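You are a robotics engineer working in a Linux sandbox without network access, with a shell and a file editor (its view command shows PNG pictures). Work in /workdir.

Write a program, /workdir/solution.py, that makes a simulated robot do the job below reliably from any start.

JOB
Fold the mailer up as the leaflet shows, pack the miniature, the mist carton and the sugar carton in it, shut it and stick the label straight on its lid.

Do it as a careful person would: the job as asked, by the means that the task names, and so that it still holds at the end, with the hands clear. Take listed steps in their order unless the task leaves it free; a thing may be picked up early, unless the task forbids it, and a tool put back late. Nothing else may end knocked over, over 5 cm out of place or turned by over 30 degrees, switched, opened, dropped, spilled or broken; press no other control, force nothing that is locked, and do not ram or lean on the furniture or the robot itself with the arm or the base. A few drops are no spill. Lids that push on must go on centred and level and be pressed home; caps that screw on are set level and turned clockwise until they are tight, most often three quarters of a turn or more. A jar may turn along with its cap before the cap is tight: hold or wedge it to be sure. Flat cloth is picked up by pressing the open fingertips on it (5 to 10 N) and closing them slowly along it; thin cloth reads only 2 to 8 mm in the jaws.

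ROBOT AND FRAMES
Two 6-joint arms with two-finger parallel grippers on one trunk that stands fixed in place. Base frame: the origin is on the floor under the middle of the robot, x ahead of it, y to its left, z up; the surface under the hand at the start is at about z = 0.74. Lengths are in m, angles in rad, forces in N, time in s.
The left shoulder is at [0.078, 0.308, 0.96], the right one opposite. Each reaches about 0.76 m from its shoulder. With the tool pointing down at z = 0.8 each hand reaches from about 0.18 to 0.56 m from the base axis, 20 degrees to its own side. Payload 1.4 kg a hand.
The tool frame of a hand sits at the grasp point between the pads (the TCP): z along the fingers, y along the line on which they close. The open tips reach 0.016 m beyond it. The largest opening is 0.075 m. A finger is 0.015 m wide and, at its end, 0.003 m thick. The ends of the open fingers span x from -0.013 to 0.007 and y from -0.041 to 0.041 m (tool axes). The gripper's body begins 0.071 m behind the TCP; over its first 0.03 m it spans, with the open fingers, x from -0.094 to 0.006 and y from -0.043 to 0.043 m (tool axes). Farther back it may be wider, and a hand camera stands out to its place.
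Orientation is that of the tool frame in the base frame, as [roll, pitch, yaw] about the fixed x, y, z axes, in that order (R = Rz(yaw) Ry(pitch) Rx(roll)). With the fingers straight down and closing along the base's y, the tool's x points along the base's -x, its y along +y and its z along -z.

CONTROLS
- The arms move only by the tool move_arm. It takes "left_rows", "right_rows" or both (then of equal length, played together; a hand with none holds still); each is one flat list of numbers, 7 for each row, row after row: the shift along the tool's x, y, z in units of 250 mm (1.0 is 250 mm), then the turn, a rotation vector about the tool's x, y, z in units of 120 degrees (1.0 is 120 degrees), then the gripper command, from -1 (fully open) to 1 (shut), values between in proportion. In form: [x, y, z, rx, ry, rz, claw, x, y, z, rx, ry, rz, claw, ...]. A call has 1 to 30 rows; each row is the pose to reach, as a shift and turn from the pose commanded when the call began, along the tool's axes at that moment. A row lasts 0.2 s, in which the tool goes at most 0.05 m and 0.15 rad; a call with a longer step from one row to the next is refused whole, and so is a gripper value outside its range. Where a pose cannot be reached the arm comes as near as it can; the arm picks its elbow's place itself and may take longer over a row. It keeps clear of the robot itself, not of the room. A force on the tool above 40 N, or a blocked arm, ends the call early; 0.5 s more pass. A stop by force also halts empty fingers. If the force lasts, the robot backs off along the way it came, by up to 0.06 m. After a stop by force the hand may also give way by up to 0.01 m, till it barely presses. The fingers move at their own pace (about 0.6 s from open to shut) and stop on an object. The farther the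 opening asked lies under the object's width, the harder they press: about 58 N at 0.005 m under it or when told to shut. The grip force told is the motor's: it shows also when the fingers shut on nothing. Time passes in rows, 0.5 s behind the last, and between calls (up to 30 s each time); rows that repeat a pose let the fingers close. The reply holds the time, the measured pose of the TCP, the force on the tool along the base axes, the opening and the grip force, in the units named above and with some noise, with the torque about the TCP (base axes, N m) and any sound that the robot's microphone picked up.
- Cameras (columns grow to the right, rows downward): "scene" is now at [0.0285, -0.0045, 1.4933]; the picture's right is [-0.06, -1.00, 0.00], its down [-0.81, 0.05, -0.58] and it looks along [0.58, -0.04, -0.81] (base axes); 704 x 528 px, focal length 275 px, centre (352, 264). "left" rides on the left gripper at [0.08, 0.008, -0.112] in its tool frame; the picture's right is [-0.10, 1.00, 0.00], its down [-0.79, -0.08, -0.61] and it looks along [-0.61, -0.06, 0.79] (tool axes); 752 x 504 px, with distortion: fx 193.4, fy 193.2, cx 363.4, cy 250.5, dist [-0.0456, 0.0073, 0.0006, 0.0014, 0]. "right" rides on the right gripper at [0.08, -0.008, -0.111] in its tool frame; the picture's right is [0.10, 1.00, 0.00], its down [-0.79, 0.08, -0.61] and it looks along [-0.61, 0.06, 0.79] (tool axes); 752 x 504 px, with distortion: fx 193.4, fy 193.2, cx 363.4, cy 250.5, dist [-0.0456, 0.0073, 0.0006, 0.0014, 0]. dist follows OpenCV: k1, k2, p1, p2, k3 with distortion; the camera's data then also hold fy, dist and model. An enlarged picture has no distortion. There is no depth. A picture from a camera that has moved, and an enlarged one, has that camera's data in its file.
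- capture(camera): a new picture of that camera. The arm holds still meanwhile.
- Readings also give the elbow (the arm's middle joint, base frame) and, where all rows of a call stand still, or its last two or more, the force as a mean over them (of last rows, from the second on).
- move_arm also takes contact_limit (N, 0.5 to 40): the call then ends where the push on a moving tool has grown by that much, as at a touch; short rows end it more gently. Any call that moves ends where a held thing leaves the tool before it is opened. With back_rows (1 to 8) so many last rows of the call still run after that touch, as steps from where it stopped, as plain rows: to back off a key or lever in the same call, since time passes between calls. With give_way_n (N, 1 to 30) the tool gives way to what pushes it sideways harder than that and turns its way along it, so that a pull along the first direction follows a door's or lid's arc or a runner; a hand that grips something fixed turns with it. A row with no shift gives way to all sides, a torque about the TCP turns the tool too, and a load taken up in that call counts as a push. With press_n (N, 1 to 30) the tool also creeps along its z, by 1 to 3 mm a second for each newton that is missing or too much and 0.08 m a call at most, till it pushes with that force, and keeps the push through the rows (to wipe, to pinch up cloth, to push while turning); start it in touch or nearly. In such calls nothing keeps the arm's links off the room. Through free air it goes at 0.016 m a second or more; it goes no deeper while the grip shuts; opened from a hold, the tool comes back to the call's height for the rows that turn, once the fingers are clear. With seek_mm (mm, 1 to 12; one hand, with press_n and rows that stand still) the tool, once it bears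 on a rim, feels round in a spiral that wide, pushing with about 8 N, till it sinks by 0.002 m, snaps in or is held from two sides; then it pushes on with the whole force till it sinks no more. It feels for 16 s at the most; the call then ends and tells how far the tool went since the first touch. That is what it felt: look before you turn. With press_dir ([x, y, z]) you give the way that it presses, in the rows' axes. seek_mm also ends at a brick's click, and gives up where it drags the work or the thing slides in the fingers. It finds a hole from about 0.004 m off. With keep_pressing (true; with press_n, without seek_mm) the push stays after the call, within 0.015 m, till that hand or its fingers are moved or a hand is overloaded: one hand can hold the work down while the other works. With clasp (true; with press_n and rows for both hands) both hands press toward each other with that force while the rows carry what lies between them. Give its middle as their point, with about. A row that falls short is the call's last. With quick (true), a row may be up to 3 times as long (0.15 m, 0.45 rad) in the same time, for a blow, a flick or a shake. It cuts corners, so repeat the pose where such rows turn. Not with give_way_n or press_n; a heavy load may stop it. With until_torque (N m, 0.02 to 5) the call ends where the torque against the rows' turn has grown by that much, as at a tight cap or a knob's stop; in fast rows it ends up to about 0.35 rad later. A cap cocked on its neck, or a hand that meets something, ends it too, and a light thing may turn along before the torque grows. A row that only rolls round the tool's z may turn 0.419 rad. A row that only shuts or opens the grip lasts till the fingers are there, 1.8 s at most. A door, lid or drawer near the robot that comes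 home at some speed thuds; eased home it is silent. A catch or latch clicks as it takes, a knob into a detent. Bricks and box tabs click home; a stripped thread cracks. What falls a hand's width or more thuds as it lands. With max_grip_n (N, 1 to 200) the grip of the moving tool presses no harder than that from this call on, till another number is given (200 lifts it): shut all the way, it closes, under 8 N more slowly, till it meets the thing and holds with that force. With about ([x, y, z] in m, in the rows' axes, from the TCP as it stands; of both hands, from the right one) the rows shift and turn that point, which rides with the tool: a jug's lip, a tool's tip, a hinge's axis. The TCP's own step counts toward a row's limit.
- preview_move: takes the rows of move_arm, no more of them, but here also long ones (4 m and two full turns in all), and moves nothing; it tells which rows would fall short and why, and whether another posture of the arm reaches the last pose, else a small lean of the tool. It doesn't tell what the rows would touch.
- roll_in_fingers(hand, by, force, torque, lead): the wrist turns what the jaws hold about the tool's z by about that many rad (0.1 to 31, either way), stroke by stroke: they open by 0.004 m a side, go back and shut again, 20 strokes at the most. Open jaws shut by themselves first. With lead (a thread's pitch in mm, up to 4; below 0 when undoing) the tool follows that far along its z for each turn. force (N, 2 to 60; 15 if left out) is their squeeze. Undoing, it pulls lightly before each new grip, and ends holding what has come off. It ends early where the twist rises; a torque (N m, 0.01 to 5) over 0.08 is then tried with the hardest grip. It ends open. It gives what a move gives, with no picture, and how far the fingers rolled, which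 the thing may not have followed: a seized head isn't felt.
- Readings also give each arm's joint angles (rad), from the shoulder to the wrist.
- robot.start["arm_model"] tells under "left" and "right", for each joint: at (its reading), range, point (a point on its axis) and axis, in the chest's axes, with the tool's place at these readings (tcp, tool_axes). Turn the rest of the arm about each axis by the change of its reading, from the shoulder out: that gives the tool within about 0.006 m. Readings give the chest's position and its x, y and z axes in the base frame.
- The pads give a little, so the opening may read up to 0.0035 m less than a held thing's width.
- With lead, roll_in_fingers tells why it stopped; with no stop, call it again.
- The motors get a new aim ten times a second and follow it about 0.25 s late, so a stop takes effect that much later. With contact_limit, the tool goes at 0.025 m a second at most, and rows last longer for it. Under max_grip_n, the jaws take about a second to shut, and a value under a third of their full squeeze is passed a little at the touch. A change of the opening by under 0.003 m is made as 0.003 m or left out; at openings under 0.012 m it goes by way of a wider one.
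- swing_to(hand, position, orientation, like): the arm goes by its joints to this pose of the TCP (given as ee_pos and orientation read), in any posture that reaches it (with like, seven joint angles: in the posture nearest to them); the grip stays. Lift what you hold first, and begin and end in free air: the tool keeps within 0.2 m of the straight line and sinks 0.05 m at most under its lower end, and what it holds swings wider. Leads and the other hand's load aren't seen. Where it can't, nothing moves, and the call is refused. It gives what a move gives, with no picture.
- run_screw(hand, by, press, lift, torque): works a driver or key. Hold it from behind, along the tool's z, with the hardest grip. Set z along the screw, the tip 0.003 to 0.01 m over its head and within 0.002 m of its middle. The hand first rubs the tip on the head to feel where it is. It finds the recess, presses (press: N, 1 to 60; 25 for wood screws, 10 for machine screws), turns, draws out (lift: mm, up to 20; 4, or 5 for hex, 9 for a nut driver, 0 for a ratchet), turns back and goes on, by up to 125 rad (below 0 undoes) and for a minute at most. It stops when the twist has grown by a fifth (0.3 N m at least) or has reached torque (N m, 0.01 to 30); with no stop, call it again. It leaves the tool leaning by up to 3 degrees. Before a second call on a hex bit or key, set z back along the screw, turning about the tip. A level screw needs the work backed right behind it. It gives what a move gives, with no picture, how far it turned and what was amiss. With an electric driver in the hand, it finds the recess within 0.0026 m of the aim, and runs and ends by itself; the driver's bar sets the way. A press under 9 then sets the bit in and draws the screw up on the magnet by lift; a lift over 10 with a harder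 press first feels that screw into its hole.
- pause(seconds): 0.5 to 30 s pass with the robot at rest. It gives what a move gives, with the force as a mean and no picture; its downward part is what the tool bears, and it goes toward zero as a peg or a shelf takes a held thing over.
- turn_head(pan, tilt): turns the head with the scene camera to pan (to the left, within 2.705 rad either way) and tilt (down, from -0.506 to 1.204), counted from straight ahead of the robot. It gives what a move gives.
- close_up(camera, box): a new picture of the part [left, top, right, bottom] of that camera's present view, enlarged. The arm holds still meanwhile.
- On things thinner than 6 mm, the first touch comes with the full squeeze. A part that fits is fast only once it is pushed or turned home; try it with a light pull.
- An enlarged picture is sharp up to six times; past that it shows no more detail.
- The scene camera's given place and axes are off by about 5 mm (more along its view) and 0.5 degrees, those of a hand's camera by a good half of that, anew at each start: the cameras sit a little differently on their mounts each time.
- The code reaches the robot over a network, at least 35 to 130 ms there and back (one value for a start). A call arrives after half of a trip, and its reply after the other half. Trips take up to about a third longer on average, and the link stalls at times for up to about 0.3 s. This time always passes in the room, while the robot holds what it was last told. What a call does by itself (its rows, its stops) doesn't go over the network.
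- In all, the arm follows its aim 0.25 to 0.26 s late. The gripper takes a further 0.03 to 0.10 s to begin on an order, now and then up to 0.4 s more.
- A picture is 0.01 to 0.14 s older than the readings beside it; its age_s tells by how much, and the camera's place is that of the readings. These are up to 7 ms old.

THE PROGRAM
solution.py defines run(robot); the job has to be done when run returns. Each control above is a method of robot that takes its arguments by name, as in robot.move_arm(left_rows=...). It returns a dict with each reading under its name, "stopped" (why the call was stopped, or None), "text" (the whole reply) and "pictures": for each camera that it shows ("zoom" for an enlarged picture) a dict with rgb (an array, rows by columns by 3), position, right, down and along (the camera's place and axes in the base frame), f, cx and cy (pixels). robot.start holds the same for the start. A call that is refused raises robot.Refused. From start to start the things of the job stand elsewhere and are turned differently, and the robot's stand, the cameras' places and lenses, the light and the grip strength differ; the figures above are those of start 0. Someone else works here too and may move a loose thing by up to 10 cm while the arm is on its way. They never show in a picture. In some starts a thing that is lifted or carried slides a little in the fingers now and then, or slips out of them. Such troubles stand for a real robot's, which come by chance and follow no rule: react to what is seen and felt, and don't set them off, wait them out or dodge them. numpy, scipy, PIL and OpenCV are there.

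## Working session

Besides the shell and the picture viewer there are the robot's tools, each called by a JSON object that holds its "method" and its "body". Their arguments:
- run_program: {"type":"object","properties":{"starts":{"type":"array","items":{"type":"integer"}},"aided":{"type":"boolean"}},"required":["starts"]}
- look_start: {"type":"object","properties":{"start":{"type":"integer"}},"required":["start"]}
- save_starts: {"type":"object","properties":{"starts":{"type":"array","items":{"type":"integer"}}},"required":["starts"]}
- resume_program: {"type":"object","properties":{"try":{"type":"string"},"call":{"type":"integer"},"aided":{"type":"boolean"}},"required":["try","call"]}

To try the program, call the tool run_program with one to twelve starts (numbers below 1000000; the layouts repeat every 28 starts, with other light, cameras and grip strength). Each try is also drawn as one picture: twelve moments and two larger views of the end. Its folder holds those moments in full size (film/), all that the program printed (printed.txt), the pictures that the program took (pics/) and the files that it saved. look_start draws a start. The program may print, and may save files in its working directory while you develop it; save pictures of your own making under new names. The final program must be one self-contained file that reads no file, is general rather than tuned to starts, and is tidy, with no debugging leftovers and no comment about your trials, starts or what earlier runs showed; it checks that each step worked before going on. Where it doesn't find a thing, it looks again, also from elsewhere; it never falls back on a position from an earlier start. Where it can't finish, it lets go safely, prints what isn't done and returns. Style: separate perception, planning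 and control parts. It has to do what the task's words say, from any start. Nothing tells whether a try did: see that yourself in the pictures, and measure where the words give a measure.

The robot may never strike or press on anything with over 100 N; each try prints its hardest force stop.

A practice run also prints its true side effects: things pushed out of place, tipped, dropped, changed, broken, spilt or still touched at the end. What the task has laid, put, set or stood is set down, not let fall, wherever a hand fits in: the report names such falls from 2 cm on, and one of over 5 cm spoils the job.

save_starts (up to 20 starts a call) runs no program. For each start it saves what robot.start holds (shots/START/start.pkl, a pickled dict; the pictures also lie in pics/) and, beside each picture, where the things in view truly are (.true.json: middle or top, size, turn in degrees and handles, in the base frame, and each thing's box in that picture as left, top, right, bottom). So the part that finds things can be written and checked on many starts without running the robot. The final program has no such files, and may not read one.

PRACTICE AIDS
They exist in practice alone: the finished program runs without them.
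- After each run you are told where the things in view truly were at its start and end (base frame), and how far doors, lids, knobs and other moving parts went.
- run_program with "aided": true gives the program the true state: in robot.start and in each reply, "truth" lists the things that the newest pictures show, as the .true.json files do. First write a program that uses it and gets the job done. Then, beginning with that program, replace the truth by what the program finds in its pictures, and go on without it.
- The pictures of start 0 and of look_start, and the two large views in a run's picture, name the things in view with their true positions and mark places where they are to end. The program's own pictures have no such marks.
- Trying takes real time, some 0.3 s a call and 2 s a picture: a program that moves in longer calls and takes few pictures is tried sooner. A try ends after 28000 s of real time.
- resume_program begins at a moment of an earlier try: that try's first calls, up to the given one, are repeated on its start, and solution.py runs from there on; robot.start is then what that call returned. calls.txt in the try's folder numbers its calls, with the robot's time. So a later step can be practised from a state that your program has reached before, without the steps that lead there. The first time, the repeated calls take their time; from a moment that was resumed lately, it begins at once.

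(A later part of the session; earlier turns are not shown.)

```bash
cd /workdir && cat src/60_job.py
```

```text
# ----------------------------------------------------------------------------------------------
# The job
# ----------------------------------------------------------------------------------------------

class Step:
    """A part of the job: its motions, the crease angles (least, usual, most) that it has to leave, and the creases it locks square."""

    def __init__(self, name, motions, folds, locks=()):
        self.name, self.motions, self.folds = name, motions, folds
        self.usual = {**dict.fromkeys(locks, 90), **{panel: usual for panel, (_, usual, _) in folds.items()}}

    def do(self, job):
        self.motions(*job.hands)
        job.box = job.box.folded(**self.usual)

    def done(self, job):
        job.observe(self.folds)
        return all(least <= job.box.angles[panel] <= most for panel, (least, _, most) in self.folds.items())


class Packing(Step):
    def __init__(self, carton):
        super().__init__('packing the ' + carton, lambda left, right: [lay_in(left, CARTONS[carton], lean, 3) for lean in (0, 38)], {})
        self.carton = carton

    def do(self, job):
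        cargo = take_carton(job, self.carton)
        lay_in(job.hands[0], cargo.size, cargo.lean, 3 + sum(1000 * CARTONS[other][2] for other in job.packed))

    def done(self, job):
        if lies_in(job.observe(), job.box, self.carton):
            job.packed.append(self.carton)
            job.cartons.pop(self.carton, None)
        return self.carton in job.packed


class Shutting(Step):
    def done(self, job):
        expected = job.box
        if lid_is_down(job.observe(**self.usual), job.box):
            return True
        job.box = expected
        job.observe(['lid', 'flap'], lid=0, flap=65, wingL=100, wingR=100)
        return False


class Labelling(Step):
    def do(self, job):
        if not job.held:
            take_label(job)
        self.motions(*job.hands)

    def done(self, job):
        offset = label_offset(job.observe(), job.box.frame @ Frame(mm(0, 0, 69)))
        job.note(f'label {offset and (offset.p.round(4), offset.yaw)}')
        return offset is not None and abs(offset.yaw) < 10


def by_right(motions):
    return lambda left, right: motions(right, left)


EAR, SQUARE = (72, 92, 112), (75, 90, 105)
STEPS = [
    Step('the left back ear', fold_back_ear, {'back earL': EAR}),
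    Step('the front wall', fold_front_wall, {'front': (70, 86, 105)}),
    Step('the left front ear', fold_front_ear, {'front earL': EAR}),
    Step('the right back ear', by_right(fold_back_ear), {'back earR': EAR}),
    Step('the right front ear', by_right(fold_front_ear), {'front earR': EAR}),
    Step('the back and left walls', fold_first_side, {'outerL': SQUARE, 'lid': (-60, -25, 20)},
         ['front', 'back', 'front earL', 'back earL', 'topL', 'innerL']),
    Step('the right wall', by_right(fold_second_side), {'outerR': SQUARE}, ['front earR', 'back earR', 'topR', 'innerR']),
    *map(Packing, CARTONS),
    Step('the left wing', fold_wing, {'wingL': (85, 100, 125)}),
    Step('the right wing', by_right(fold_wing), {'wingR': (85, 100, 125)}),
    Step('the tuck flap', by_right(fold_flap), {'flap': (38, 55, 110)}),
    Shutting('shutting the lid', by_right(shut_lid), {}, ['lid', 'flap', 'wingL', 'wingR']),
    Labelling('the label', by_right(lay_label), {})]

# From where a hand's camera looks at the blank: place (ahead, outward, up), lean to the side, lean ahead, roll.
STATIONS = [((0, 80, 160), 0, 0, 0), ((30, 60, 130), 10, 0, -70), ((40, 130, 120), 40, 10, -20), ((-40, 140, 110), 45, 30, 50),
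            ((-40, 30, 130), 5, 30, 0), ((-20, -20, 130), 20, 10, 70), ((20, -30, 130), 0, 5, 100), ((-20, 110, 120), -15, -10, 40),
            ((-50, 90, 110), 0, 0, -80)]


class Job:
    """What is known of the things on the table, and the way through the steps."""

    def __init__(self, robot):
        self.rig = Rig(robot)
        self.hands = [Hand(self, hand) for hand in HANDS]
        self.box = self.table = self.label = self.tint = None
        self.tilt = self.skew = 0.
        self.cartons, self.held, self.packed = {}, {}, []

    @property
    def models(self):
        return {hand: arm.model for hand, arm in self.rig.arms.items()}

    def obstacles(self, hand, without=None, carrying=True):
        points = [self.box.points] + [carton.points for name, carton in self.cartons.items() if name != without]
        other = np.vstack(self.rig.arms[HANDS[hand == 'left']].parts)
        cargo = self.held[hand].points if carrying and hand in self.held else np.zeros((0, 3))
        return Obstacles(self.models[hand], self.table, np.vstack(points), other, cargo)

    def look(self, point, size):
        view = self.rig.look(point, size)
        view.balance(self.tint)
        return view

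    def evidence(self, size):
        arms = [part for arm in self.rig.arms.values() for part in arm.parts]
        return Evidence(self.look(self.box.frame(mm(0, 50, 40)), size), self.table, arms)

    def observe(self, doubts=(), **expected):
        """Look where the mailer is and how it is folded, farther round if it is not as expected; gives the picture."""
        self.box = self.box.folded(**expected)
        for again in (True, True, False):
            evidence = self.evidence(0.46)
            seen = see_mailer(evidence, self.box, doubts)
            if again and evidence.mismatch(seen) > 0.1:
                self.box = search_mailer(self.evidence(0.8), self.box)
            elif again and np.linalg.norm(seen.frame.p - self.box.frame.p) > 0.025:
                self.box = Mailer(seen.frame, self.box.angles)
            else:
                self.box = seen
                return evidence.view

    def label_offset(self, expected):
        """How the held label lies in the frame, counted from the mailer's, where it should be."""
        offset = label_offset(self.look(self.box.frame(expected.p), 0.25), self.box.frame @ expected)
        self.note(f'held label {offset and (offset.p.round(4), offset.yaw)}')
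        if offset is None and find_label(self.look(self.label.p, 0.22)):
            self.held.clear()
            raise Trouble('the label has stayed on its feeder')
        return offset or Frame()

    def survey(self):
        """Find the blank, the label, the table and the cartons, and fit the arms to what their cameras see."""
        rig = self.rig
        rig.move(0.2, **{hand: [parked(model)] for hand, model in self.models.items()})
        rig.take(rig.robot.turn_head(pan=0., tilt=1.1))
        blank, score = search_blank(rig.look())
        if score < 0.3:
            raise Trouble('the blank is not in sight')
        view = rig.look(blank(mm(0, 60, 0)), 0.46)
        blank = fit_blank(view, blank)[0]
        rig.eye_error = fit_camera(view, view.frame, blank, (3, 2), spread=(.005, .01))[0] @ view.frame.inverse()
        self.box = Mailer(blank)
        view = rig.look(vec(0.45, 0, TABLE), 1.05)
        self.tint = table_tint(view)
        view.balance(self.tint)
        self.locate_label()
        self.table = find_table(view, blank, feeder_under(self.label))
        self.observe()
        for name in CARTONS:
            self.locate(name)
        for hand in self.hands:
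            self.calibrate(hand.within(Frame()))
        self.tilt, self.skew = max(product((40, 33, 26), (22, 11, 0)), key=lambda way: min(
            0.5, *(ease(self.models['right'], aim, self.label, None) for aim in label_stroke(*way))))

    def calibrate(self, hand):
        arm, s, blank = hand.arm, SIDE[hand.name], self.box.frame
        middle = vec(np.clip(blank.p[0], 0.35, 0.40), s * np.clip(s * blank.p[1], -0.04, 0.10), TABLE)
        sights = []
        for place, side, ahead, roll in STATIONS:
            aim = Aim(Frame(middle + mm(*place) * [1, s, 1], rx(-s * side) @ ry(-ahead) @ rz(-s * roll) @ DOWN), OPEN)
            if self.obstacles(hand.name).clearance(aim) < 0.02:
                continue
            hand.reach(aim)
            view, mount = self.rig.hand_view(hand.name)
            edges = sight_blank(view, blank, len(sights) < 2)
            if edges:
                sights.append((arm.true_q, mount, edges))
                arm.refit(sights)
        hand.park()
        self.note(f'calibrated {hand.name} {[round(float(np.median(np.abs(e.misfit(arm.model.camera(q, m))))), 1) for q, m, e in sights]}')
        if len(sights) < 4:
            raise Trouble(f'the {hand.name} camera does not see the blank')

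    def locate(self, name):
        """Find a carton on the table: where it was last seen, or else anywhere."""
        def allowed(point):
            return self.table.inside(point) > 0 and self.table.clearance(point) > 0

        last = [self.cartons[name].frame.p] if name in self.cartons else []
        for middle, size in [(p, 0.26) for p in last] + [(vec(0.45, y, TABLE), 0.55) for y in (0.28, 0.4, 0., -0.3)]:
            view = self.look(middle, size)
            carton = find_carton(view, name, allowed)
            if carton and view.shows(view.project(carton.corners)).all():
                self.cartons[name] = carton
                return carton
        raise Trouble(f'the {name} is not in sight')

    def locate_label(self):
        """Find the label on its feeder."""
        for middle, size in ((vec(0.45, 0, TABLE), 1.05), (vec(0.4, -0.35, TABLE), 0.55), (vec(0.4, 0.35, TABLE), 0.55)):
            label = find_label(self.look(middle, size))
            if label:
                self.label = find_label(self.look(label.p, 0.22)) or label
                return
        raise Trouble('the label is not in sight')

    def locate_from_hand(self, name):
        view = self.rig.hand_view('left')[0]
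        view.balance(table_tint(view))
        return find_carton(view, name, lambda point: np.linalg.norm(point - self.cartons[name].frame.p) < 0.15)

    def stand_back(self):
        for hand in self.hands:
            hand.park()

    def let_go(self):
        """Take both hands off the mailer, and put back a carton that is in the jaws."""
        self.rig.brace, cargo = None, self.held.get('left')
        if cargo and self.hands[0].holds(1000 * cargo.size[1]):
            put_down(self, cargo.source.frame)
        self.held.pop('left', None)
        self.rig.move(0.06, **{name: [arm.aim.eased] for name, arm in self.rig.arms.items()})
        for hand in (hand.within(Frame()) for hand in self.hands if hand.name not in self.held):
            obstacles = self.obstacles(hand.name)
            loose = hand.aim.opened(1000 * min(OPEN, max(hand.aim.width, hand.arm.width + 0.014)))
            if obstacles.clearance(loose) < 0.015:
                hand.go(loose, speed=0.06, max_grip_n=200)
                hand.go(*obstacles.raised(loose, unit(UP - loose.frame.R[:, 2]), loose.tips[2] - TABLE + 0.05), speed=0.06)
        self.observe()
        self.stand_back()

    def make_room(self, demands, reluctance):
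        """Bring the mailer to a place that suits the next step, with no carton in the way."""
        for moves in range(10):
            places = plan_places(self.box.frame, demands, reluctance + 0.5 * moves)
            self.note('places ' + ' '.join(f'{p.p[0]*1000:.0f},{p.p[1]*1000:.0f},{p.yaw:.0f}:{d.cost(Frame([p.p],[p.R]))[0]:.1f}' for p, d in zip(places, demands)) if len(demands) == len(STEPS) and moves == 0 else None)
            stays = np.allclose(places[0].p, self.box.frame.p) and np.allclose(places[0].R, self.box.frame.R)
            path = slide_path(self.box, places[0], self.table)
            now = np.vstack([*path(Mailer(Frame(), self.box.angles).points[::2]), places[0](demands[0].footprint)])
            later = np.vstack([now, *(place(step.footprint) for place, step in zip(places, demands))])
            for name in sorted(self.cartons, key=lambda name: np.linalg.norm(self.cartons[name].frame.p - shoulder('left'))):
                if self.cartons[name].distance(now).min() < 0.015 and (stays or within_reach(self.obstacles('left', name), self.cartons[name])):
                    put_aside(self, name, later)
            if stays:
                return
            try:
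                (move_by_wall if self.box.stands_open else slide)(self, places[0])
                self.stand_back()
                self.observe()
            except Trouble as trouble:
                print(f'moving the mailer: {trouble}')
                self.let_go()
        raise Trouble('the mailer cannot be brought to its place')

    def work(self):
        shapes = [Mailer(Frame())]
        for step in STEPS:
            shapes.append(shapes[-1].folded(**step.usual))
        demands = [Rehearsal(self, step, shape).demands for step, shape in zip(STEPS, shapes)]
        for k, step in enumerate(STEPS):
            if k < self.first: continue  # DEV
            for attempt in range(3):
                self.begin(k)  # DEV
                try:
                    self.make_room(demands[k:], 0.3 if attempt else 1.)
                    step.do(self)
                    self.stand_back()
                except Trouble as trouble:
                    print(f'{step.name}: {trouble}')
                    self.let_go()
                if step.done(self):
                    break
            else:
                raise Trouble(f'{step.name} is not done')


def run(robot):
    job = Job(robot)
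    try:
        job.survey()
        job.work()
    except Trouble as trouble:
        print(f'The job is not finished: {trouble}.')
```

```bash
cd /workdir && cat src/20_poses.py
```

```text
# ----------------------------------------------------------------------------------------------
# Planning: poses. All are written for the right hand in the mailer's frame (mm, degrees); the
# left hand takes their mirror image.
# ----------------------------------------------------------------------------------------------

class Aim:
    """A tool frame to be reached, the jaws' opening there and the force to put on what it touches."""

    def __init__(self, frame, width, push=(0, 0, 0)):
        self.frame, self.width, self.push = frame, width, np.array(push, float)

    @property
    def tips(self):
        return self.frame(vec(0, 0, TIP))

    def toward(self, other, s):
        a, b = self.frame, other.frame
        frame = Frame(a.p + s * (b.p - a.p), a.R @ rotv(s * logv(a.R.T @ b.R)))
        return Aim(frame, self.width + s * (other.width - self.width), self.push + s * (other.push - self.push))

    def carried(self, frame):
        return Aim(frame @ self.frame, self.width, frame.R @ self.push)

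    def pushing(self, push):
        return Aim(self.frame, self.width, push)

    def shifted(self, shift):
        return Aim(Frame(self.frame.p + shift, self.frame.R), self.width, self.push)

    def tilted(self, degrees):
        """Turned about the x axis through the fingertips."""
        return self.carried(Frame(self.tips, rx(degrees)) @ Frame(-self.tips)).pushing(self.push)

    @property
    def eased(self):
        return Aim(self.frame, self.width)

    def backed(self, distance):
        """Drawn back along the fingers (mm)."""
        return self.shifted(-distance / 1000 * self.frame.R[:, 2])

    def opened(self, width):
        return Aim(self.frame, width / 1000, self.push)

    def of(self, hand):
        """The same for either hand: the left one takes the mirror image."""
        if hand == 'right':
            return self
        flip = vec(-1, 1, 1)
        return Aim(Frame(flip * self.frame.p, flip[:, None] * self.frame.R * vec(1, -1, 1)), self.width, flip * self.push)


def steps(first, last, step):
    """Values from behind first up to last, about step apart."""
    return np.linspace(first, last, int(np.ceil(abs(last - first) / step)) + 1)[1:]


def pose(at, lean=(0, 0), camera=90, width=0., push=(0, 0, 0), finger=None):
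    """Fingertips at a place, pointing down with a lean (inward, backward).

    camera: where the hand's camera stands, from outward (0) over the front (90) to inward (180).
    finger: if given, the place is that of the fingertip which lies this way."""
    z = unit([-np.tan(np.radians(lean[0])), np.tan(np.radians(lean[1])), -1])
    y = unit(np.cross(z, [cos(camera), -sin(camera), 0]))
    R = np.array([np.cross(y, z), y, z]).T
    aside = 0 if finger is None else np.sign(y @ finger) * (width / 2 + 1.5) / 1000
    return Aim(Frame(mm(*at) - R @ vec(0, aside, TIP), R), width / 1000, push)


def on(panel, point, **angles):
    """Where a point of the flat blank gets to when creases are folded."""
    return Mailer(Frame(), angles).place(panel)(mm(*point)) * 1000


def turning(panel, first, last):
    """What carries a thing along with a wall from one angle to another."""
    return Mailer(Frame(), {panel: last}).place(panel) @ Mailer(Frame(), {panel: first}).place(panel).inverse()


class Sweep:
    """One open finger that takes a flat panel by its edge and swings it over its crease."""

    def __init__(self, crease, way, length, torque, lean, camera, width):
        self.crease, self.way, self.length, self.torque = vec(*crease, 1.5), way, length, torque
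        self.lean, self.camera, self.width = lean, camera, width
        self.tilt = abs(vec(*lean, 0) @ way)

    def depth(self, angle):
        """How far the fingertip can overlap the edge at that angle without touching the table."""
        return min(12., (self.length * sin(angle) - 2.2 - 6 * sin(sum(self.lean) - self.tilt)) / cos(self.tilt))

    def at(self, angle, overlap, squeeze=0., press=1., clear=0., up=0.):
        """The fingertip overlaps the edge, squeezes toward the crease (N) and pushes press times what the crease takes."""
        along, across = self.way * cos(angle) + UP * sin(angle), UP * cos(angle) - self.way * sin(angle)
        if angle + self.tilt < 90:
            shaft, face = self.way * sin(self.tilt) + UP * cos(self.tilt), self.way * cos(self.tilt) - UP * sin(self.tilt)
            lever, place = self.length, self.length * along - 1.5 * across - overlap * shaft + 1.5 * face
        else:
            lever, place = self.length - overlap, (self.length - overlap) * along - 3 * across
        push = press * self.torque / lever * across - squeeze * along
        return pose(self.crease + place + clear * self.way + up * UP, self.lean, self.camera, self.width, push, self.way)


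FRONT_EAR_EDGE = Sweep((90, -76), OUT, 42, 50, (8, 0), 90, 40)
BACK_EAR_EDGE = Sweep((90, 76), OUT, 42, 50, (8, 0), 90, 40)
BACK_EAR = Sweep((90, 76), OUT, 42, 50, (28, 0), 90, 30)
FRONT_WALL = Sweep((45, -46.5), -BACK, 66.5, 170, (25, 30), 0, 30)


def under_front_ear(x=120, z=0.5, width=30):
    return pose((x, -80, z), (55, 0), 90, width, finger=-UP)


def on_front_ear(angle, width=0, up=0, wall=90):
    return pose(on('front earR', (115, -88.5, 1.5), front=wall, **{'front earR': angle}) + up * UP, (0, 0), min(180 - angle, 160), width)


def on_front_wall(z=42, width=0, down=0, y=-46.5):
    return pose((55, y, z), (25, 0), 0, width, -down * UP)


def on_box_front(width=0, up=0, down=0):
    return pose((45 + 0.3 * up, -46.5, 46 + up), (42, 0), 0, width, -down * UP)


def on_back_ear(wall, lean, width=0, up=0, down=0):
    grip = on('back earR', (121, 88.5, 1.5), back=wall, **{'back earR': 90})
    return pose(grip + 13 * vec(0, sin(lean), -cos(lean)) + up * UP, (0, lean), 90, width, -down * UP)


def against_lid(angle, clear=0):
    return pose(on('flap', (10, 245, 6 + clear), back=90, lid=angle), (45, 15 - angle / 3), 20, push=(clear == 0) * vec(0, cos(angle), sin(angle)))


def under_side(x, z):
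    return pose((x, 5, z), (50, 0))


def behind_side(angle):
    """The inner fingertip behind the side's flat strip, which stands at that angle."""
    lean = np.interp(angle, (30, 90), (50, 30)), np.interp(angle, (0, 90), (0, 15))
    return pose(on('outerR', (205, -5, -2), outerR=angle), lean, 90, np.interp(angle, (45, 90), (0, 58)), vec(-sin(angle), 0, cos(angle)), -OUT)


def over_side(angle):
    """The inner fingertip on the inner wall, rolled over by that angle, the other behind the outer wall."""
    spot = np.interp(angle, (60, 150), (212, 218)), np.interp(angle, (60, 150), (-5, 6)), -1.5
    lean = np.interp(angle, (0, 90, 150), (30, 20, 0)), np.interp(angle, (0, 25), (15, 20))
    width = np.interp(angle, (90, 120, 150), (60, 56, 39))
    push = np.interp(angle, (60, 120), (1.2, 2)) * vec(-cos(angle), 0, -sin(angle))
    return pose(on('innerR', spot, outerR=90, topR=angle / 2, innerR=angle / 2), lean, 90, width, push, -OUT)


def inside_side(z, out, down=0.):
    """One fingertip low on the rolled inner wall, the other clear of the outer one."""
    return pose((83, 6, z), (-6, 20), 90, 32, out * OUT - down * UP, -OUT)


def astride_side(width, z=14, push=(0, 0, 0), y=-5):
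    return pose((90, y, z), (0, 20), 90, width, push)


def behind_wing(angle, lid, clear=0., press=1.):
    """The front fingertip on the wing's outer face; from 100 degrees on, the rear one closes in behind the lid."""
    place = on('wingR', (124, 163, -2 - clear), back=90, lid=lid, wingR=angle)
    width = min(70, 42 * sin(angle) + 2 + np.interp(angle, (100, 140, 170), (20, 3, -1.5))) if angle > 90 else 70
    push = press * (angle < 125) * 1.3 * vec(-sin(angle), -cos(angle), 0)
    return pose(place, (58, 0), 0, width, push, -BACK).tilted(-8)


def on_flap(angle, lid, width=0., clear=0., skew=0.):
    """The jaws round the flap's corner."""
    place = on('flap', (50 + 0.77 * clear, 230 + 0.64 * clear, 1.5), back=90, lid=lid, flap=angle)
    return pose(place, (50, 0), 0, width).tilted(lid + angle + skew)


def on_side_top(up=0, down=0):
    return pose((89, -24, 74 + up), (63, 0), 0, 30, -down * UP)


def over_flap(lid, flap, clear=0., width=72):
    """The front fingertip on the flap's outer face, with the push that the two creases take."""
    place = on('flap', (10, 248, -1.5 - clear), back=90, lid=lid, flap=flap)
    normal = np.interp(flap, (50, 100, 115), (0.5, 3.3, 5.5))
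    along = (np.interp(lid, (-20, 20), (0, 150)) - normal * (45 + 90 * cos(flap))) / (90 * sin(flap))
    push = normal * -vec(0, cos(lid + flap), sin(lid + flap)) + along * vec(0, -sin(lid + flap), cos(lid + flap))
    return pose(place, (12, 25), 0, width, push * (clear == 0), -BACK)


def on_lid(lid, lean, width, force, back=0.):
    """The rear fingertip on the lid."""
    place = on('lid', (10, 155, -1), back=90, lid=lid)
    return pose(place, (12, lean), 0, width, back * BACK - force * UP, BACK)


def fingertip(place, lean=(0, 0), camera=90):
    """The shut fingertips on flat card."""
    return pose((*place, 3), lean, camera)


def round_carton(size, lean, width, up=0.):
    """The jaws across a carton, in its frame."""
    return pose((0, 0, max(1000 * size[2] - 10, 6) + up), (lean, 0), 0, width)


def at_label(y, z, tilt, width, skew):
    """The lower fingertip of the right hand, which comes from the label's free end."""
    return pose(vec(0, y, z) + width / 2 * vec(0, cos(tilt), sin(tilt)), (skew, 0), 180, width).tilted(tilt)


def on_shut_lid(x, y, up=0., down=0.):
    return pose((x, y, 70 + up), (35, -15), 0, 0, -down * UP)


def touches(box):
    """Ways in which a hand can press on the mailer to drag it: on flat card or on the shut lid."""
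    if box.shut:
        spots, cameras, leans = [(72, 0, 70)], (-40, 0, 40), (25, 40)
    else:
        spots = [(x, y, 3) for x, y in ((-200, 0), (-130, 0), (0, 0), (130, 0), (200, 0), (0, 170), (0, 235), (-110, 165), (110, 165))]
        cameras, leans = range(0, 360, 45), (0, 25)
    return [pose(spot, (lean * cos(camera), lean * sin(camera)), camera) for spot, camera, lean in product(spots, cameras, leans)]
```

```bash
cd /workdir && cat src/22_plan.py
```

```text
# ----------------------------------------------------------------------------------------------
# Planning: routes for the hands, places for the mailer and the cartons
# ----------------------------------------------------------------------------------------------

PLATFORM = vec(0.15, 0.865)   # the front face and the top of what the arms stand on
WEIGHT, DRAG = 10., 4.6        # the push of a hand that drags the mailer: down and along, N
PLACES = flat(*np.array(list(product(np.arange(0.34, 0.49, 0.0125), np.arange(-0.16, 0.17, 0.02), range(-130, -55, 10)))).T)


def parked(model):
    return Aim(model.tool(inverse(model.hand, Frame([0.24, 0.52 * SIDE[model.hand], 1.0], DOWN))[0]), OPEN)


def platform_room(points):
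    beyond = points[..., [0, 2]] - PLATFORM
    return (np.linalg.norm(np.maximum(beyond, 0), axis=-1) + np.minimum(beyond.max(-1), 0)).min(-1)


def ease(model, aim, frames, table):
    """How much room an arm has for an aim given in these frames: 1 is plenty, 0 is none."""
    hull = hand_hull(round(aim.width * 500))
    rooms = [model.solve(frames @ aim.frame)[1] / 0.15]
    if table:
        rooms.append((table.clearance((frames @ aim.frame)(hull)).min(-1) - 0.006) / 0.025)
    told = aim.frame
    if aim.push.any():
        usual = flat(0.41, 0., -90.) if frames.p.ndim > 1 else frames
        q = inverse(model.hand, usual @ aim.frame)[0]
        told = usual.inverse() @ forward(model.hand, q + levers(model.hand, q) @ usual.R @ aim.push / STIFFNESS)
        rooms.append(model.solve(frames @ told)[1] / 0.1)
    rooms.append((platform_room((model.foot(model.x).inverse() @ frames @ told)(hull)) - 0.008) / 0.025)
    return np.minimum(np.min(rooms, 0), 1.)


def thinned(aims):
    """Those of the aims that differ enough from each other."""
    kept, marks = [], np.zeros((0, 12))
    for aim in aims:
        mark = np.r_[aim.frame(0.1 * np.eye(3)).ravel(), 0.003 * aim.push]
        if np.all(np.abs(marks - mark).max(1) > 0.012):
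            kept, marks = kept + [aim], np.vstack([marks, mark])
    return kept


class Demands:
    """The room that a step takes: the hands' aims and the mailer's shape, in the mailer's frame."""

    def __init__(self, aims, shape, models, table):
        self.aims, self.shape, self.models, self.table = {hand: thinned(aims[hand]) for hand in HANDS}, shape, models, table
        self.corners = shape.corners
        low = [aim.frame(np.vstack(hand_pieces(round(aim.width * 500)))) for hand in HANDS for aim in self.aims[hand]]
        points = np.vstack([shape.points, *low])
        self.footprint = np.unique(np.round(points[points[:, 2] < 0.034] * (100, 100, 0)), axis=0) / 100
        self.costs = self.cost(PLACES)

    def cost(self, frames):
        least = np.minimum(self.table.clearance(frames(self.corners)).min(1) / 0.02,
                           self.table.inside(frames(self.shape.outline('floor'))).min(1) / 0.025)
        least = np.minimum(least, 1.)
        for hand in HANDS:
            for aim in self.aims[hand]:
                left = least > -0.5
                if left.any():
                    least[left] = np.minimum(least[left], ease(self.models[hand], aim, frames[left], self.table))
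        askew = ((frames.p[:, 0] - 0.41) / 0.15) ** 2 + ((frames.p[:, 0] - 0.41) / 0.09) ** 6 + (wrap(frames.yaw + 90) / 70) ** 2
        return 6 * (1 - np.maximum(least, -0.5)) ** 3 + 20 * (least < 0) + askew


def plan_places(here, demands, reluctance):
    """A place for the mailer for each of the coming steps: with room to work, and few moves between them."""
    spots = Frame(np.vstack([PLACES.p, [here.p]]), np.concatenate([PLACES.R, [here.R]]))
    ahead = [np.zeros(len(spots.p))]
    for step in demands[::-1]:
        ahead.insert(0, np.r_[step.costs, step.cost(spots[-1:])] + np.minimum(ahead[0], ahead[0].min() + 1.2))
    places = [here]
    for costs in ahead[:-1]:
        way = np.linalg.norm(spots.p - places[-1].p, axis=1) + np.abs(wrap(spots.yaw - places[-1].yaw)) / 400
        places.append(spots[np.argmin(costs + (way > 1e-6) * (reluctance if len(places) == 1 else 1.) + 2 * way)])
    return places[1:]


def slide_path(box, target, table):
    """Frames that take the mailer to a place, clear of what stands on the table and never far over its edge."""
    points = Mailer(Frame(), box.angles).points[::4]
    middle, turn = points.mean(0) * (1, 1, 0), wrap(target.yaw - box.frame.yaw)
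    first, last = box.frame(middle), target(middle)
    share = np.linspace(0, 1, 4 + int(abs(turn) / 6 + np.linalg.norm(last - first) / 0.02))
    best = (-np.inf, None)
    for bow in [np.zeros(3), *lattice((-0.1, -0.12, 0), (0.1, 0.12, 0), 0.025)]:
        for angle in [turn] + [turn - 360 * np.sign(turn)] * int(abs(turn) > 120):
            x, y, _ = (first + share[:, None] * (last - first) + np.minimum(4 * np.minimum(share, 1 - share), 1)[:, None] * bow).T
            path = flat(x, y, box.frame.yaw + share * angle) @ Frame(-middle)
            room = np.minimum(table.clearance(path(points)).min(1), np.minimum(x - table.front, x - 0.25) - 0.04)
            score = np.mean(np.minimum(room, 0.015) + 3 * np.minimum(room, 0)) - 0.02 * np.linalg.norm(bow) - abs(angle) * 1e-5
            best = max(best, (score, path), key=lambda pair: pair[0])
    return best[1]


def stroke_length(model, aim, path, table):
    """For how many frames of a path a hand can keep an aim; the fraction added tells the room that it has to spare."""
    room = np.min([ease(model, aim, path, table), ease(model, aim.shifted(0.025 * UP), path, table),
                   table.inside(path(aim.tips[None]))[:, 0] / 0.04], 0)
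    count = np.argmin(np.r_[room > np.clip(room[0] - 0.1, 0.25, 0.55), False])
    return count + 0.45 * room[:max(count, 1)].min()


def slide_grip(obstacles, touches, path):
    """An aim for each hand, in the mailer's frame, with which they can drag it farthest; and how far that is."""
    options, models = {hand: [] for hand in HANDS}, {hand: obstacles[hand].model for hand in HANDS}
    for hand in HANDS:
        for aim in (touch.of(hand) for touch in touches):
            length = stroke_length(models[hand], aim, path, obstacles[hand].table)
            if length >= 2 and obstacles[hand].clearance(aim.carried(path[0]).shifted(0.02 * UP)) > 0.011:
                options[hand].append((length, aim))

    def merit(pair):
        (a, left), (b, right) = pair
        return min(int(a), int(b)) + 6 * (min(a % 1, 0.3) + min(b % 1, 0.3)) + 4 * min(np.linalg.norm(left.tips - right.tips), 0.3)

    for (a, left), (b, right) in sorted(product(*options.values()), key=merit, reverse=True):
        grip, count = {'left': left, 'right': right}, min(int(a), int(b))
        if np.linalg.norm(left.tips - right.tips) > 0.13:
            bodies = ([np.vstack(models[hand].parts(models[hand].solve(path[k] @ aim.frame)[0], aim.width))
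                       for hand, aim in grip.items()] for k in (0, count // 2, count - 1))
            if all(cKDTree(one).query(two, distance_upper_bound=0.1)[0].min() > 0.05 for one, two in bodies):
                return grip, count
    raise Trouble('the hands cannot get at the mailer to move it')


class Obstacles:
    """What one arm, with what it carries, has to keep clear of."""

    def __init__(self, model, table, points, other_arm, cargo=np.zeros((0, 3))):
        self.model, self.table, self.cargo = model, table, cargo
        self.things, self.other_arm = cKDTree(points), cKDTree(other_arm)

    def clearance(self, aim):
        q, room = self.model.solve(aim.frame)
        body = np.vstack([*self.model.parts(q, aim.width)[1:], aim.frame(self.cargo)])
        return min(self.things.query(body, distance_upper_bound=0.03)[0].min() - 0.002, self.table.clearance(body).min(),
                   self.other_arm.query(body, distance_upper_bound=0.06)[0].min() - 0.02, body[:, 2].min() - TABLE,
                   platform_room(body) - 0.005, 20 * room)

    def raised(self, aim, way, height):
        """The straight way out of an aim till the fingertips are that high, as far as the arm reaches."""
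        line = [aim]
        for distance in steps(0, max(0., TABLE + height - aim.tips[2]) / max(way[2], 0.5), 0.025):
            if self.model.solve(aim.shifted(distance * way).frame)[1] < 0.04:
                break
            line.append(aim.shifted(distance * way))
        return line

    def swing(self, first, last):
        """The way between two aims on which the joints turn evenly."""
        a, b = (self.model.solve(aim.frame)[0] for aim in (first, last))
        return [Aim(self.model.tool(a + s * (b - a)), first.width + s * (last.width - first.width))
                for s in steps(0, 1, 0.085 / max(np.abs(b - a).max(), 0.085))]

    def route(self, start, target):
        """Aims that lead from one to another without a touch."""
        ends = [(aim.tips, self.clearance(aim)) for aim in (start, target)]

        def spare(aim):
            return self.clearance(aim) - min(0.022, *(room + 0.25 * np.linalg.norm(aim.tips - tips) - 0.004 for tips, room in ends))

        best = (-0.014, None)
        detours = [[]] + [[Aim(Frame([x, y * SIDE[self.model.hand], z], DOWN), start.width)]
                          for x, y, z in ((0.3, 0.3, 0.93), (0.27, 0.2, 0.97), (0.24, 0.5, 0.97))]
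        for detour, height, upright in product(detours, (0, 0.05, 0.09, 0.13, 0.18, 0.24), (True, False)):
            out, into = (self.raised(aim, UP if upright else -aim.frame.R[:, 2], height) for aim in (start, target))
            stops = [out[-1], *detour, into[-1]]
            path = out[1:] + sum(map(self.swing, stops, stops[1:]), []) + into[-2::-1]
            worst = 0.
            for aim in path:
                worst = min(worst, spare(aim))
                if worst <= best[0]:
                    break
            if worst == 0:
                return path
            best = max(best, (worst, path), key=lambda pair: pair[0])
        if best[1] is None:
            if globals().get('WHY'): WHY(self, start, target)  # DEV
            raise Trouble(f'the {self.model.hand} hand finds no free way')
        return best[1]


def jaw_room(size):
    return min(75., 1000 * size[1] + 24)


def choose_grasp(obstacles, carton, leans=(0, 10, 20, 30, 38)):
    """The carton's frame, turned the way the hand takes it, and the hand's lean; or None."""
    best = (0., None)
    for lean, flip in product(leans, (0, 180)):
        frame = carton.frame @ Frame(R=rz(flip))
        aims = [round_carton(carton.size, lean, jaw_room(carton.size), up) for up in (0, 45)]
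        room = min(ease(obstacles.model, aim, frame, obstacles.table) for aim in aims)
        if room > 0.42:
            room = min(room, 0.6, obstacles.clearance(aims[0].carried(frame)) / 0.006)
            best = max(best, (room - lean / 300, (frame, lean)), key=lambda pair: pair[0])
    return best[1]


def choose_drag(obstacles, carton):
    """A touch on a carton that cannot be taken where it lies, and the shift after which it can; or None."""
    table, model = obstacles.table, obstacles.model
    top = 1000 * carton.frame(carton.size * UP)
    ways = [pose(top, (lean * cos(side), lean * sin(side)), camera) for lean, side, camera in product((15, 35), *[range(0, 360, 45)] * 2)]
    touch = max(ways, key=lambda aim: min(ease(model, aim.shifted(up * UP), Frame(), table) for up in (0, 0.025)))
    gap = min(0.006, obstacles.things.query(carton.points)[0].min() - 0.001)
    for length, heading in product((0.04, 0.07, 0.1, 0.15), range(0, 360, 20)):
        shift = length * vec(cos(heading), sin(heading), 0)
        swept = np.vstack([carton.points + s * shift for s in steps(0, 1.1, 0.2)])
        if min(obstacles.things.query(swept)[0].min() - gap, table.clearance(swept).min(), table.inside(carton.frame.p + shift) - 0.03) > 0:
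            if all(choose_grasp(obstacles, Block(Frame(s * shift) @ carton.frame, carton.size)) for s in (0.7, 1)):
                return touch, shift
    return None


def within_reach(obstacles, carton):
    return bool(choose_grasp(obstacles, carton) or choose_drag(obstacles, carton))


def free_spot(obstacles, carton, lean, busy):
    """Where a carton, held with that lean, can be set down away from the busy part of the table; or None."""
    table, model = obstacles.table, obstacles.model
    spots = flat(*np.array(list(product(np.arange(0.2, 0.6, 0.015), np.arange(0.1, 0.66, 0.015), range(0, 360, 30)))).T)
    outline = lattice(carton.size * (-0.5, -0.5, 0), carton.size * (0.5, 0.5, 0), 0.025)
    spots = spots[np.minimum(table.inside(spots(outline)) - 0.008, table.clearance(spots(outline)) - 0.03).min(1) > 0]
    for aim in (round_carton(carton.size, angle, jaw_room(carton.size), up) for angle in {0, lean} for up in (0, 45)):
        spots = spots[ease(model, aim, spots, table) > 0.6]
    apart = cKDTree(busy[:, :2]).query(spots(outline)[..., :2], distance_upper_bound=0.045)[0].min(1)
    way = np.linalg.norm(spots.p - carton.frame.p, axis=1) + np.abs(wrap(spots.yaw - carton.frame.yaw)) / 2000
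    for k in np.argsort(0.04 * way - np.minimum(apart, 0.04))[:40]:
        if apart[k] > 0.02 and obstacles.clearance(round_carton(carton.size, lean, jaw_room(carton.size)).carried(spots[k])) > 0.004:
            return spots[k]
    return None
```

```bash
cd /workdir && cat dev/dbg.py dev/all.py dev/h5.py dev/mk.sh dev/ed.py dev/o.sh; cat dev/scan.py
```

```text
import pickle, time, traceback
np.set_printoptions(precision=4, suppress=True, linewidth=170)
TRUE_NAME = {'front wall': 'front', 'back wall': 'back', 'lid': 'lid', 'tuck flap': 'flap'}
for _s, _w in (('L', 'left'), ('R', 'right')):
    TRUE_NAME.update({f'{_w} front ear': 'front ear' + _s, f'{_w} back ear': 'back ear' + _s, f'{_w} outer wall': 'outer' + _s, f'{_w} wall top': 'top' + _s,
                      f'{_w} inner wall': 'inner' + _s, f'{_w} lid wing': 'wing' + _s})
SHORT = {n: {'front': 'F', 'back': 'B', 'lid': 'Lid', 'flap': 'Fl'}.get(n) or ''.join(w[0] for w in n[:-1].split()) + n[-1] for n in PANELS}


class Spy:
    """Counts calls and keeps the truth."""
    def __init__(self, robot):
        self.r = robot; self.start = robot.start; self.Refused = robot.Refused; self.n = 0; self.truth = {}
    def __getattr__(self, name):
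        def call(**kw):
            rep = getattr(self.r, name)(**kw); self.n += 1
            if rep.get('stopped'): print(f'#{self.n} STOP', rep['stopped'][:110])
            heard = rep.get('text', '').partition('heard')[2].split('\n')[0]
            if heard and not globals().get('Fake'): print(f'#{self.n} heard{heard[:60]}')
            if rep.get('truth'): self.truth = {t['name'].replace('mailer ', ''): t for t in rep['truth']}
            return rep
        return call


def freeze(o):
    if isinstance(o, dict): return {k: freeze(v) for k, v in o.items()}
    if isinstance(o, (list, tuple)): return type(o)(freeze(v) for v in o)
    if type(o).__name__ in ('Frame', 'Aim', 'Arm', 'ArmModel', 'Mailer', 'Block', 'Table', 'Cargo'): return {'__c': type(o).__name__, **freeze(o.__dict__)}
    return o
def thaw(o):
    if isinstance(o, dict):
        d = {k: thaw(v) for k, v in o.items() if k != '__c'}
        if '__c' in o: x = object.__new__(globals()[o['__c']]); x.__dict__.update(d); return Mailer(x.frame, x.angles) if o['__c'] == 'Mailer' else x
        return d
    if isinstance(o, (list, tuple)): return type(o)(thaw(v) for v in o)
    return o
def pack_view(v):
    return dict(png=cv2.imencode('.png', v.rgb)[1].tobytes(), position=v.frame.p, right=v.frame.R[:, 0], down=v.frame.R[:, 1], along=v.frame.R[:, 2], f=v.f[0], fy=v.f[1], cx=v.centre[0], cy=v.centre[1], dist=v.dist)


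class Dev(Job):
    """Takes the mailer from the truth, and logs."""
    first, last, tries, verbose, C, step = 0, 99, 1, True, None, -1
    def __init__(s, robot):
        spy = Spy(robot); s.log = []; s.shown = {}; s.sticky = {}
        st = min(map(pickle.loads, STATES), key=lambda st: abs(st['reply']['t'] - robot.start['t']) + 100 * np.abs(vec(*st['reply']['left_ee_pos']) - robot.start['left_ee_pos']).sum()) if 'STATES' in globals() else None
        if st: spy.n, spy.start = st['n'], st['reply']
        Job.__init__(s, spy)
        if st:
            s.rig.__dict__.update(thaw(st['rig'])); s.__dict__.update(thaw(st['job'])); s.hands = [Hand(s, h) for h in HANDS]; s.first = s.step; s.rig.look()
        s.L, s.R = s.hands
    def keep(s):
        st = dict(n=s.rig.robot.n, reply={k: v for k, v in s.rig.reply.items() if k not in ('pictures', 'truth')},
                  rig=freeze({k: v for k, v in s.rig.__dict__.items() if k not in ('robot', 'reply', 'overview')}),
                  job=freeze({k: v for k, v in s.__dict__.items() if k not in ('rig', 'hands', 'L', 'R', 'log', 'demands', 'first', 'last', 'tries', 'verbose')}))
        pickle.dump(st, open(f'state{s.rig.robot.n}.pkl', 'wb'))
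    def true_box(s):
        T = s.rig.robot.truth; m = T.get('mailer')
        if m is None: return None, 0, 0
        F = flat(*m['centre'][:2], m['yaw'])
        if s.C is None: s.C = s.box.frame @ F.inverse()
        s.sticky.update({TRUE_NAME[k]: t['now'] for k, t in T.items() if 'now' in t})
        return Mailer(s.C @ F, s.sticky), m['tilt'], m['centre'][2] - 0.7415
    def shot(s, tag, v=None, prior=None):
        v = v or s.look(s.box.frame(mm(0, 50, 40)), 0.46); box, tilt, z = s.true_box()
        s.log.append(dict(n=s.rig.robot.n, tag=tag, step=s.step, view=pack_view(v), tint=s.tint, true=freeze(box), tilt=tilt, prior=freeze(prior or s.box), seen=freeze(s.box), arms=freeze(s.rig.arms), T=s.rig.robot.truth, cartons=freeze(s.cartons), C=freeze(s.C)))
        return box, tilt, z
    def tell(s, box, tilt, z):
        if box is None: return 'no truth'
        d = s.box.frame.inverse() @ box.frame; out = ''
        for n, a in box.angles.items():
            if abs(a - s.shown.get(n, 0)) > 2.5: out += f'{SHORT[n]}={a:.0f} '; s.shown[n] = a
        if np.abs(d.p).max() > 0.0025 or abs(d.yaw) > 1.5 or tilt > 1: out += f'|{d.p[0] * 1000:.0f},{d.p[1] * 1000:.0f},{d.yaw:.0f}' + (f' t{tilt}' if tilt > 1 else '')
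        return out
    def now(s, hand):
        a = hand.arm; r = lambda v: ','.join(f'{x:.0f}' for x in v); B = s.box.frame.R.T; m = vec(SIDE[hand.name] * -1, 1, 1)
        return f"{hand.name[0].upper()}(e {r(-m * (B @ a.lag) * 1000)} L {r(m * (B @ a.load))} w{a.width * 1000:.0f})"
    def note(s, tag, *hands):
        if tag is None: return
        if getattr(s, 'traced', ''): print('   lag/extra', s.traced); s.traced = ''
        if not hands: print(f'#{s.rig.robot.n}', tag)
        elif s.verbose: print(f' {s.rig.robot.n + 1}', tag, *(s.now(h) for h in hands), s.tell(*s.shot(tag)))
    def evidence(s, size):
        if size > 0.5: print(f' {s.rig.robot.n} SEARCH')
        s.ev = Job.evidence(s, size); return s.ev
    def observe(s, doubts=(), **expected):
        prior = s.box.folded(**expected); view = Job.observe(s, doubts, **expected); mis = s.ev.mismatch(s.box); del s.ev
        box, tilt, z = s.shot('observe', view, prior); t = s.tell(box, tilt, z) if box else ''; d = prior.frame.inverse() @ s.box.frame
        fresh = [TRUE_NAME[k] for k, v in s.rig.robot.truth.items() if 'now' in v]
        seen = ' '.join(f'{SHORT[n]}~{a:.0f}' for n, a in s.box.angles.items() if n in doubts or (n in fresh and abs(a - box.angles[n]) > 10) or (not box and abs(a - prior.angles[n]) > 8))
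        moved = f'moved {d.p[0] * 1000:.0f},{d.p[1] * 1000:.0f},{d.yaw:.0f}' if np.abs(d.p).max() > 0.005 or abs(d.yaw) > 3 else ''
        if t or seen or moved or mis > 0.06: print(f' {s.rig.robot.n} obs', *filter(None, (t, seen, moved, f'MIS {mis:.2f}' * int(mis > 0.06))))
        return view
    def begin(s, k):
        s.step = k
        if k > s.last: raise Trouble('enough')
        s.keep(); print(f'== {k} {STEPS[k].name} state{s.rig.robot.n} t={s.rig.reply["t"]:.0f}')
    def trace(s, hand, extra, way): s.traced = getattr(s, 'traced', '') + f' {hand.arm.lag @ way * 1000:.0f}/{extra:.1f}'
    def main(s, body=None):
        try:
            if s.box is None: s.survey()
            (body or s.work)()
        except Trouble as e: print('END:', e)
        except Exception: print(traceback.format_exc())
        s.keep(); print('last state', s.rig.robot.n, 't', s.rig.reply['t'])
        for i in range(0, len(s.log), 50): pickle.dump(s.log[i:i + 50], open(f'log{i:04d}.pkl', 'wb'))


def WHY(o, *aims):
    for a in aims:
        q, room = o.model.solve(a.frame); body = np.vstack([*o.model.parts(q, a.width)[1:], a.frame(o.cargo)])
        print('   why', a.tips, 'q', q.round(2), 'room %.2f things %.3f table %.3f other %.3f z %.3f plat %.3f' % (room, o.things.query(body)[0].min(), o.table.clearance(body).min(), o.other_arm.query(body)[0].min(), body[:, 2].min() - TABLE, platform_room(body)))


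if 'sys' not in globals():
    import builtins
    def print(*a, **k):
        with open('out.txt', 'a') as f: builtins.print(*a, file=f)
        if globals().get('LOUD') or str(a[0]).startswith(('END', 'last', 'Traceback')): builtins.print(*a)


def _park(self, park=Hand.park):
    if self.job.verbose and self.job.step >= 0 and np.linalg.norm(self.arm.aim.tips - self.job.box.frame.p) < 0.3:
        t = self.job.tell(*self.job.shot('park'))
        if t: print(f' {self.rig.robot.n} park', t)
    park(self)
Hand.park = _park

def run(robot):
    Dev(robot).main()

def run(robot):
    j = Dev(robot); j.last = 6
    j.main()
#!/bin/bash
# usage: mk.sh main.py [state.pkl ...]
cd /workdir; cat src/*.py dev/dbg.py $1 > solution.py; shift
if [ -n "$1" ]; then python3 -c "
import sys
print('\nSTATES =', repr([open(f,'rb').read() for f in sys.argv[1:]]))" "$@" >> solution.py; fi
python3 -m py_compile solution.py
def sub(f, a, b):
    f = '/workdir/src/' + f + '.py' if '/' not in f else f
    s = open(f).read(); assert s.count(a) == 1, (f, a, s.count(a)); open(f, 'w').write(s.replace(a, b))
def between(f, a, b, new):
    f = '/workdir/src/' + f + '.py' if '/' not in f else f
    s = open(f).read(); i = s.index(a); k = s.index(b, i) if b else len(s); open(f, 'w').write(s[:i] + new + s[k:])
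#!/bin/bash
# usage: o.sh run start firststep [laststep] [width]
e=$(( ${4:-98} + 1 )); echo "--- $2"; sed -n "/^== $3 /,\$p" /workdir/runs/$1_start$2/out.txt | sed "/^== $e /,\$d" | grep -v 'places\|felt' | cut -c1-${5:-170}
# scan.py RUN : notable lines of each start's out.txt
import sys,glob,re
for d in sorted(glob.glob(f'/workdir/runs/{sys.argv[1]}_start*'),key=lambda d:int(d.split('start')[-1])):
    step=None; out=[]; lost=0
    for l in open(d+'/out.txt'):
        l=l.rstrip()
        if l.startswith('=='):
            k=l.split()[1]
            if k==step: out.append(f'[{k}] RETRY')
            step=k; continue
        m=re.search(r'obs.*\|(-?\d+),(-?\d+),(-?\d+)',l); mv=re.search(r'moved (-?\d+),(-?\d+),(-?\d+)',l)
        big=lambda m,a,b: m and (max(abs(int(m[1])),abs(int(m[2])))>a or abs(int(m[3]))>b)
        if (re.match(r'[a-zA-Z]',l) and not l.startswith('last')) or 'MIS' in l or ('STOP' in l and 'left the tool' not in l) or 'unseen' in l or big(m,3 if step not in('13','14') else 5,2) or big(mv,12,6) or ('heard' in l and 'click' not in l):
            out.append(f'[{step}] '+re.sub(r'\w+=-?\d+ ','',l.strip())[:110])
        if 'MIS 0.' in l and float(l.split('MIS ')[1])>0.15: lost+=1
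        if lost>1: break
    print(d.split('/')[-1],'|',' ; '.join(out)[:int(sys.argv[2]) if len(sys.argv)>2 else 700])
```

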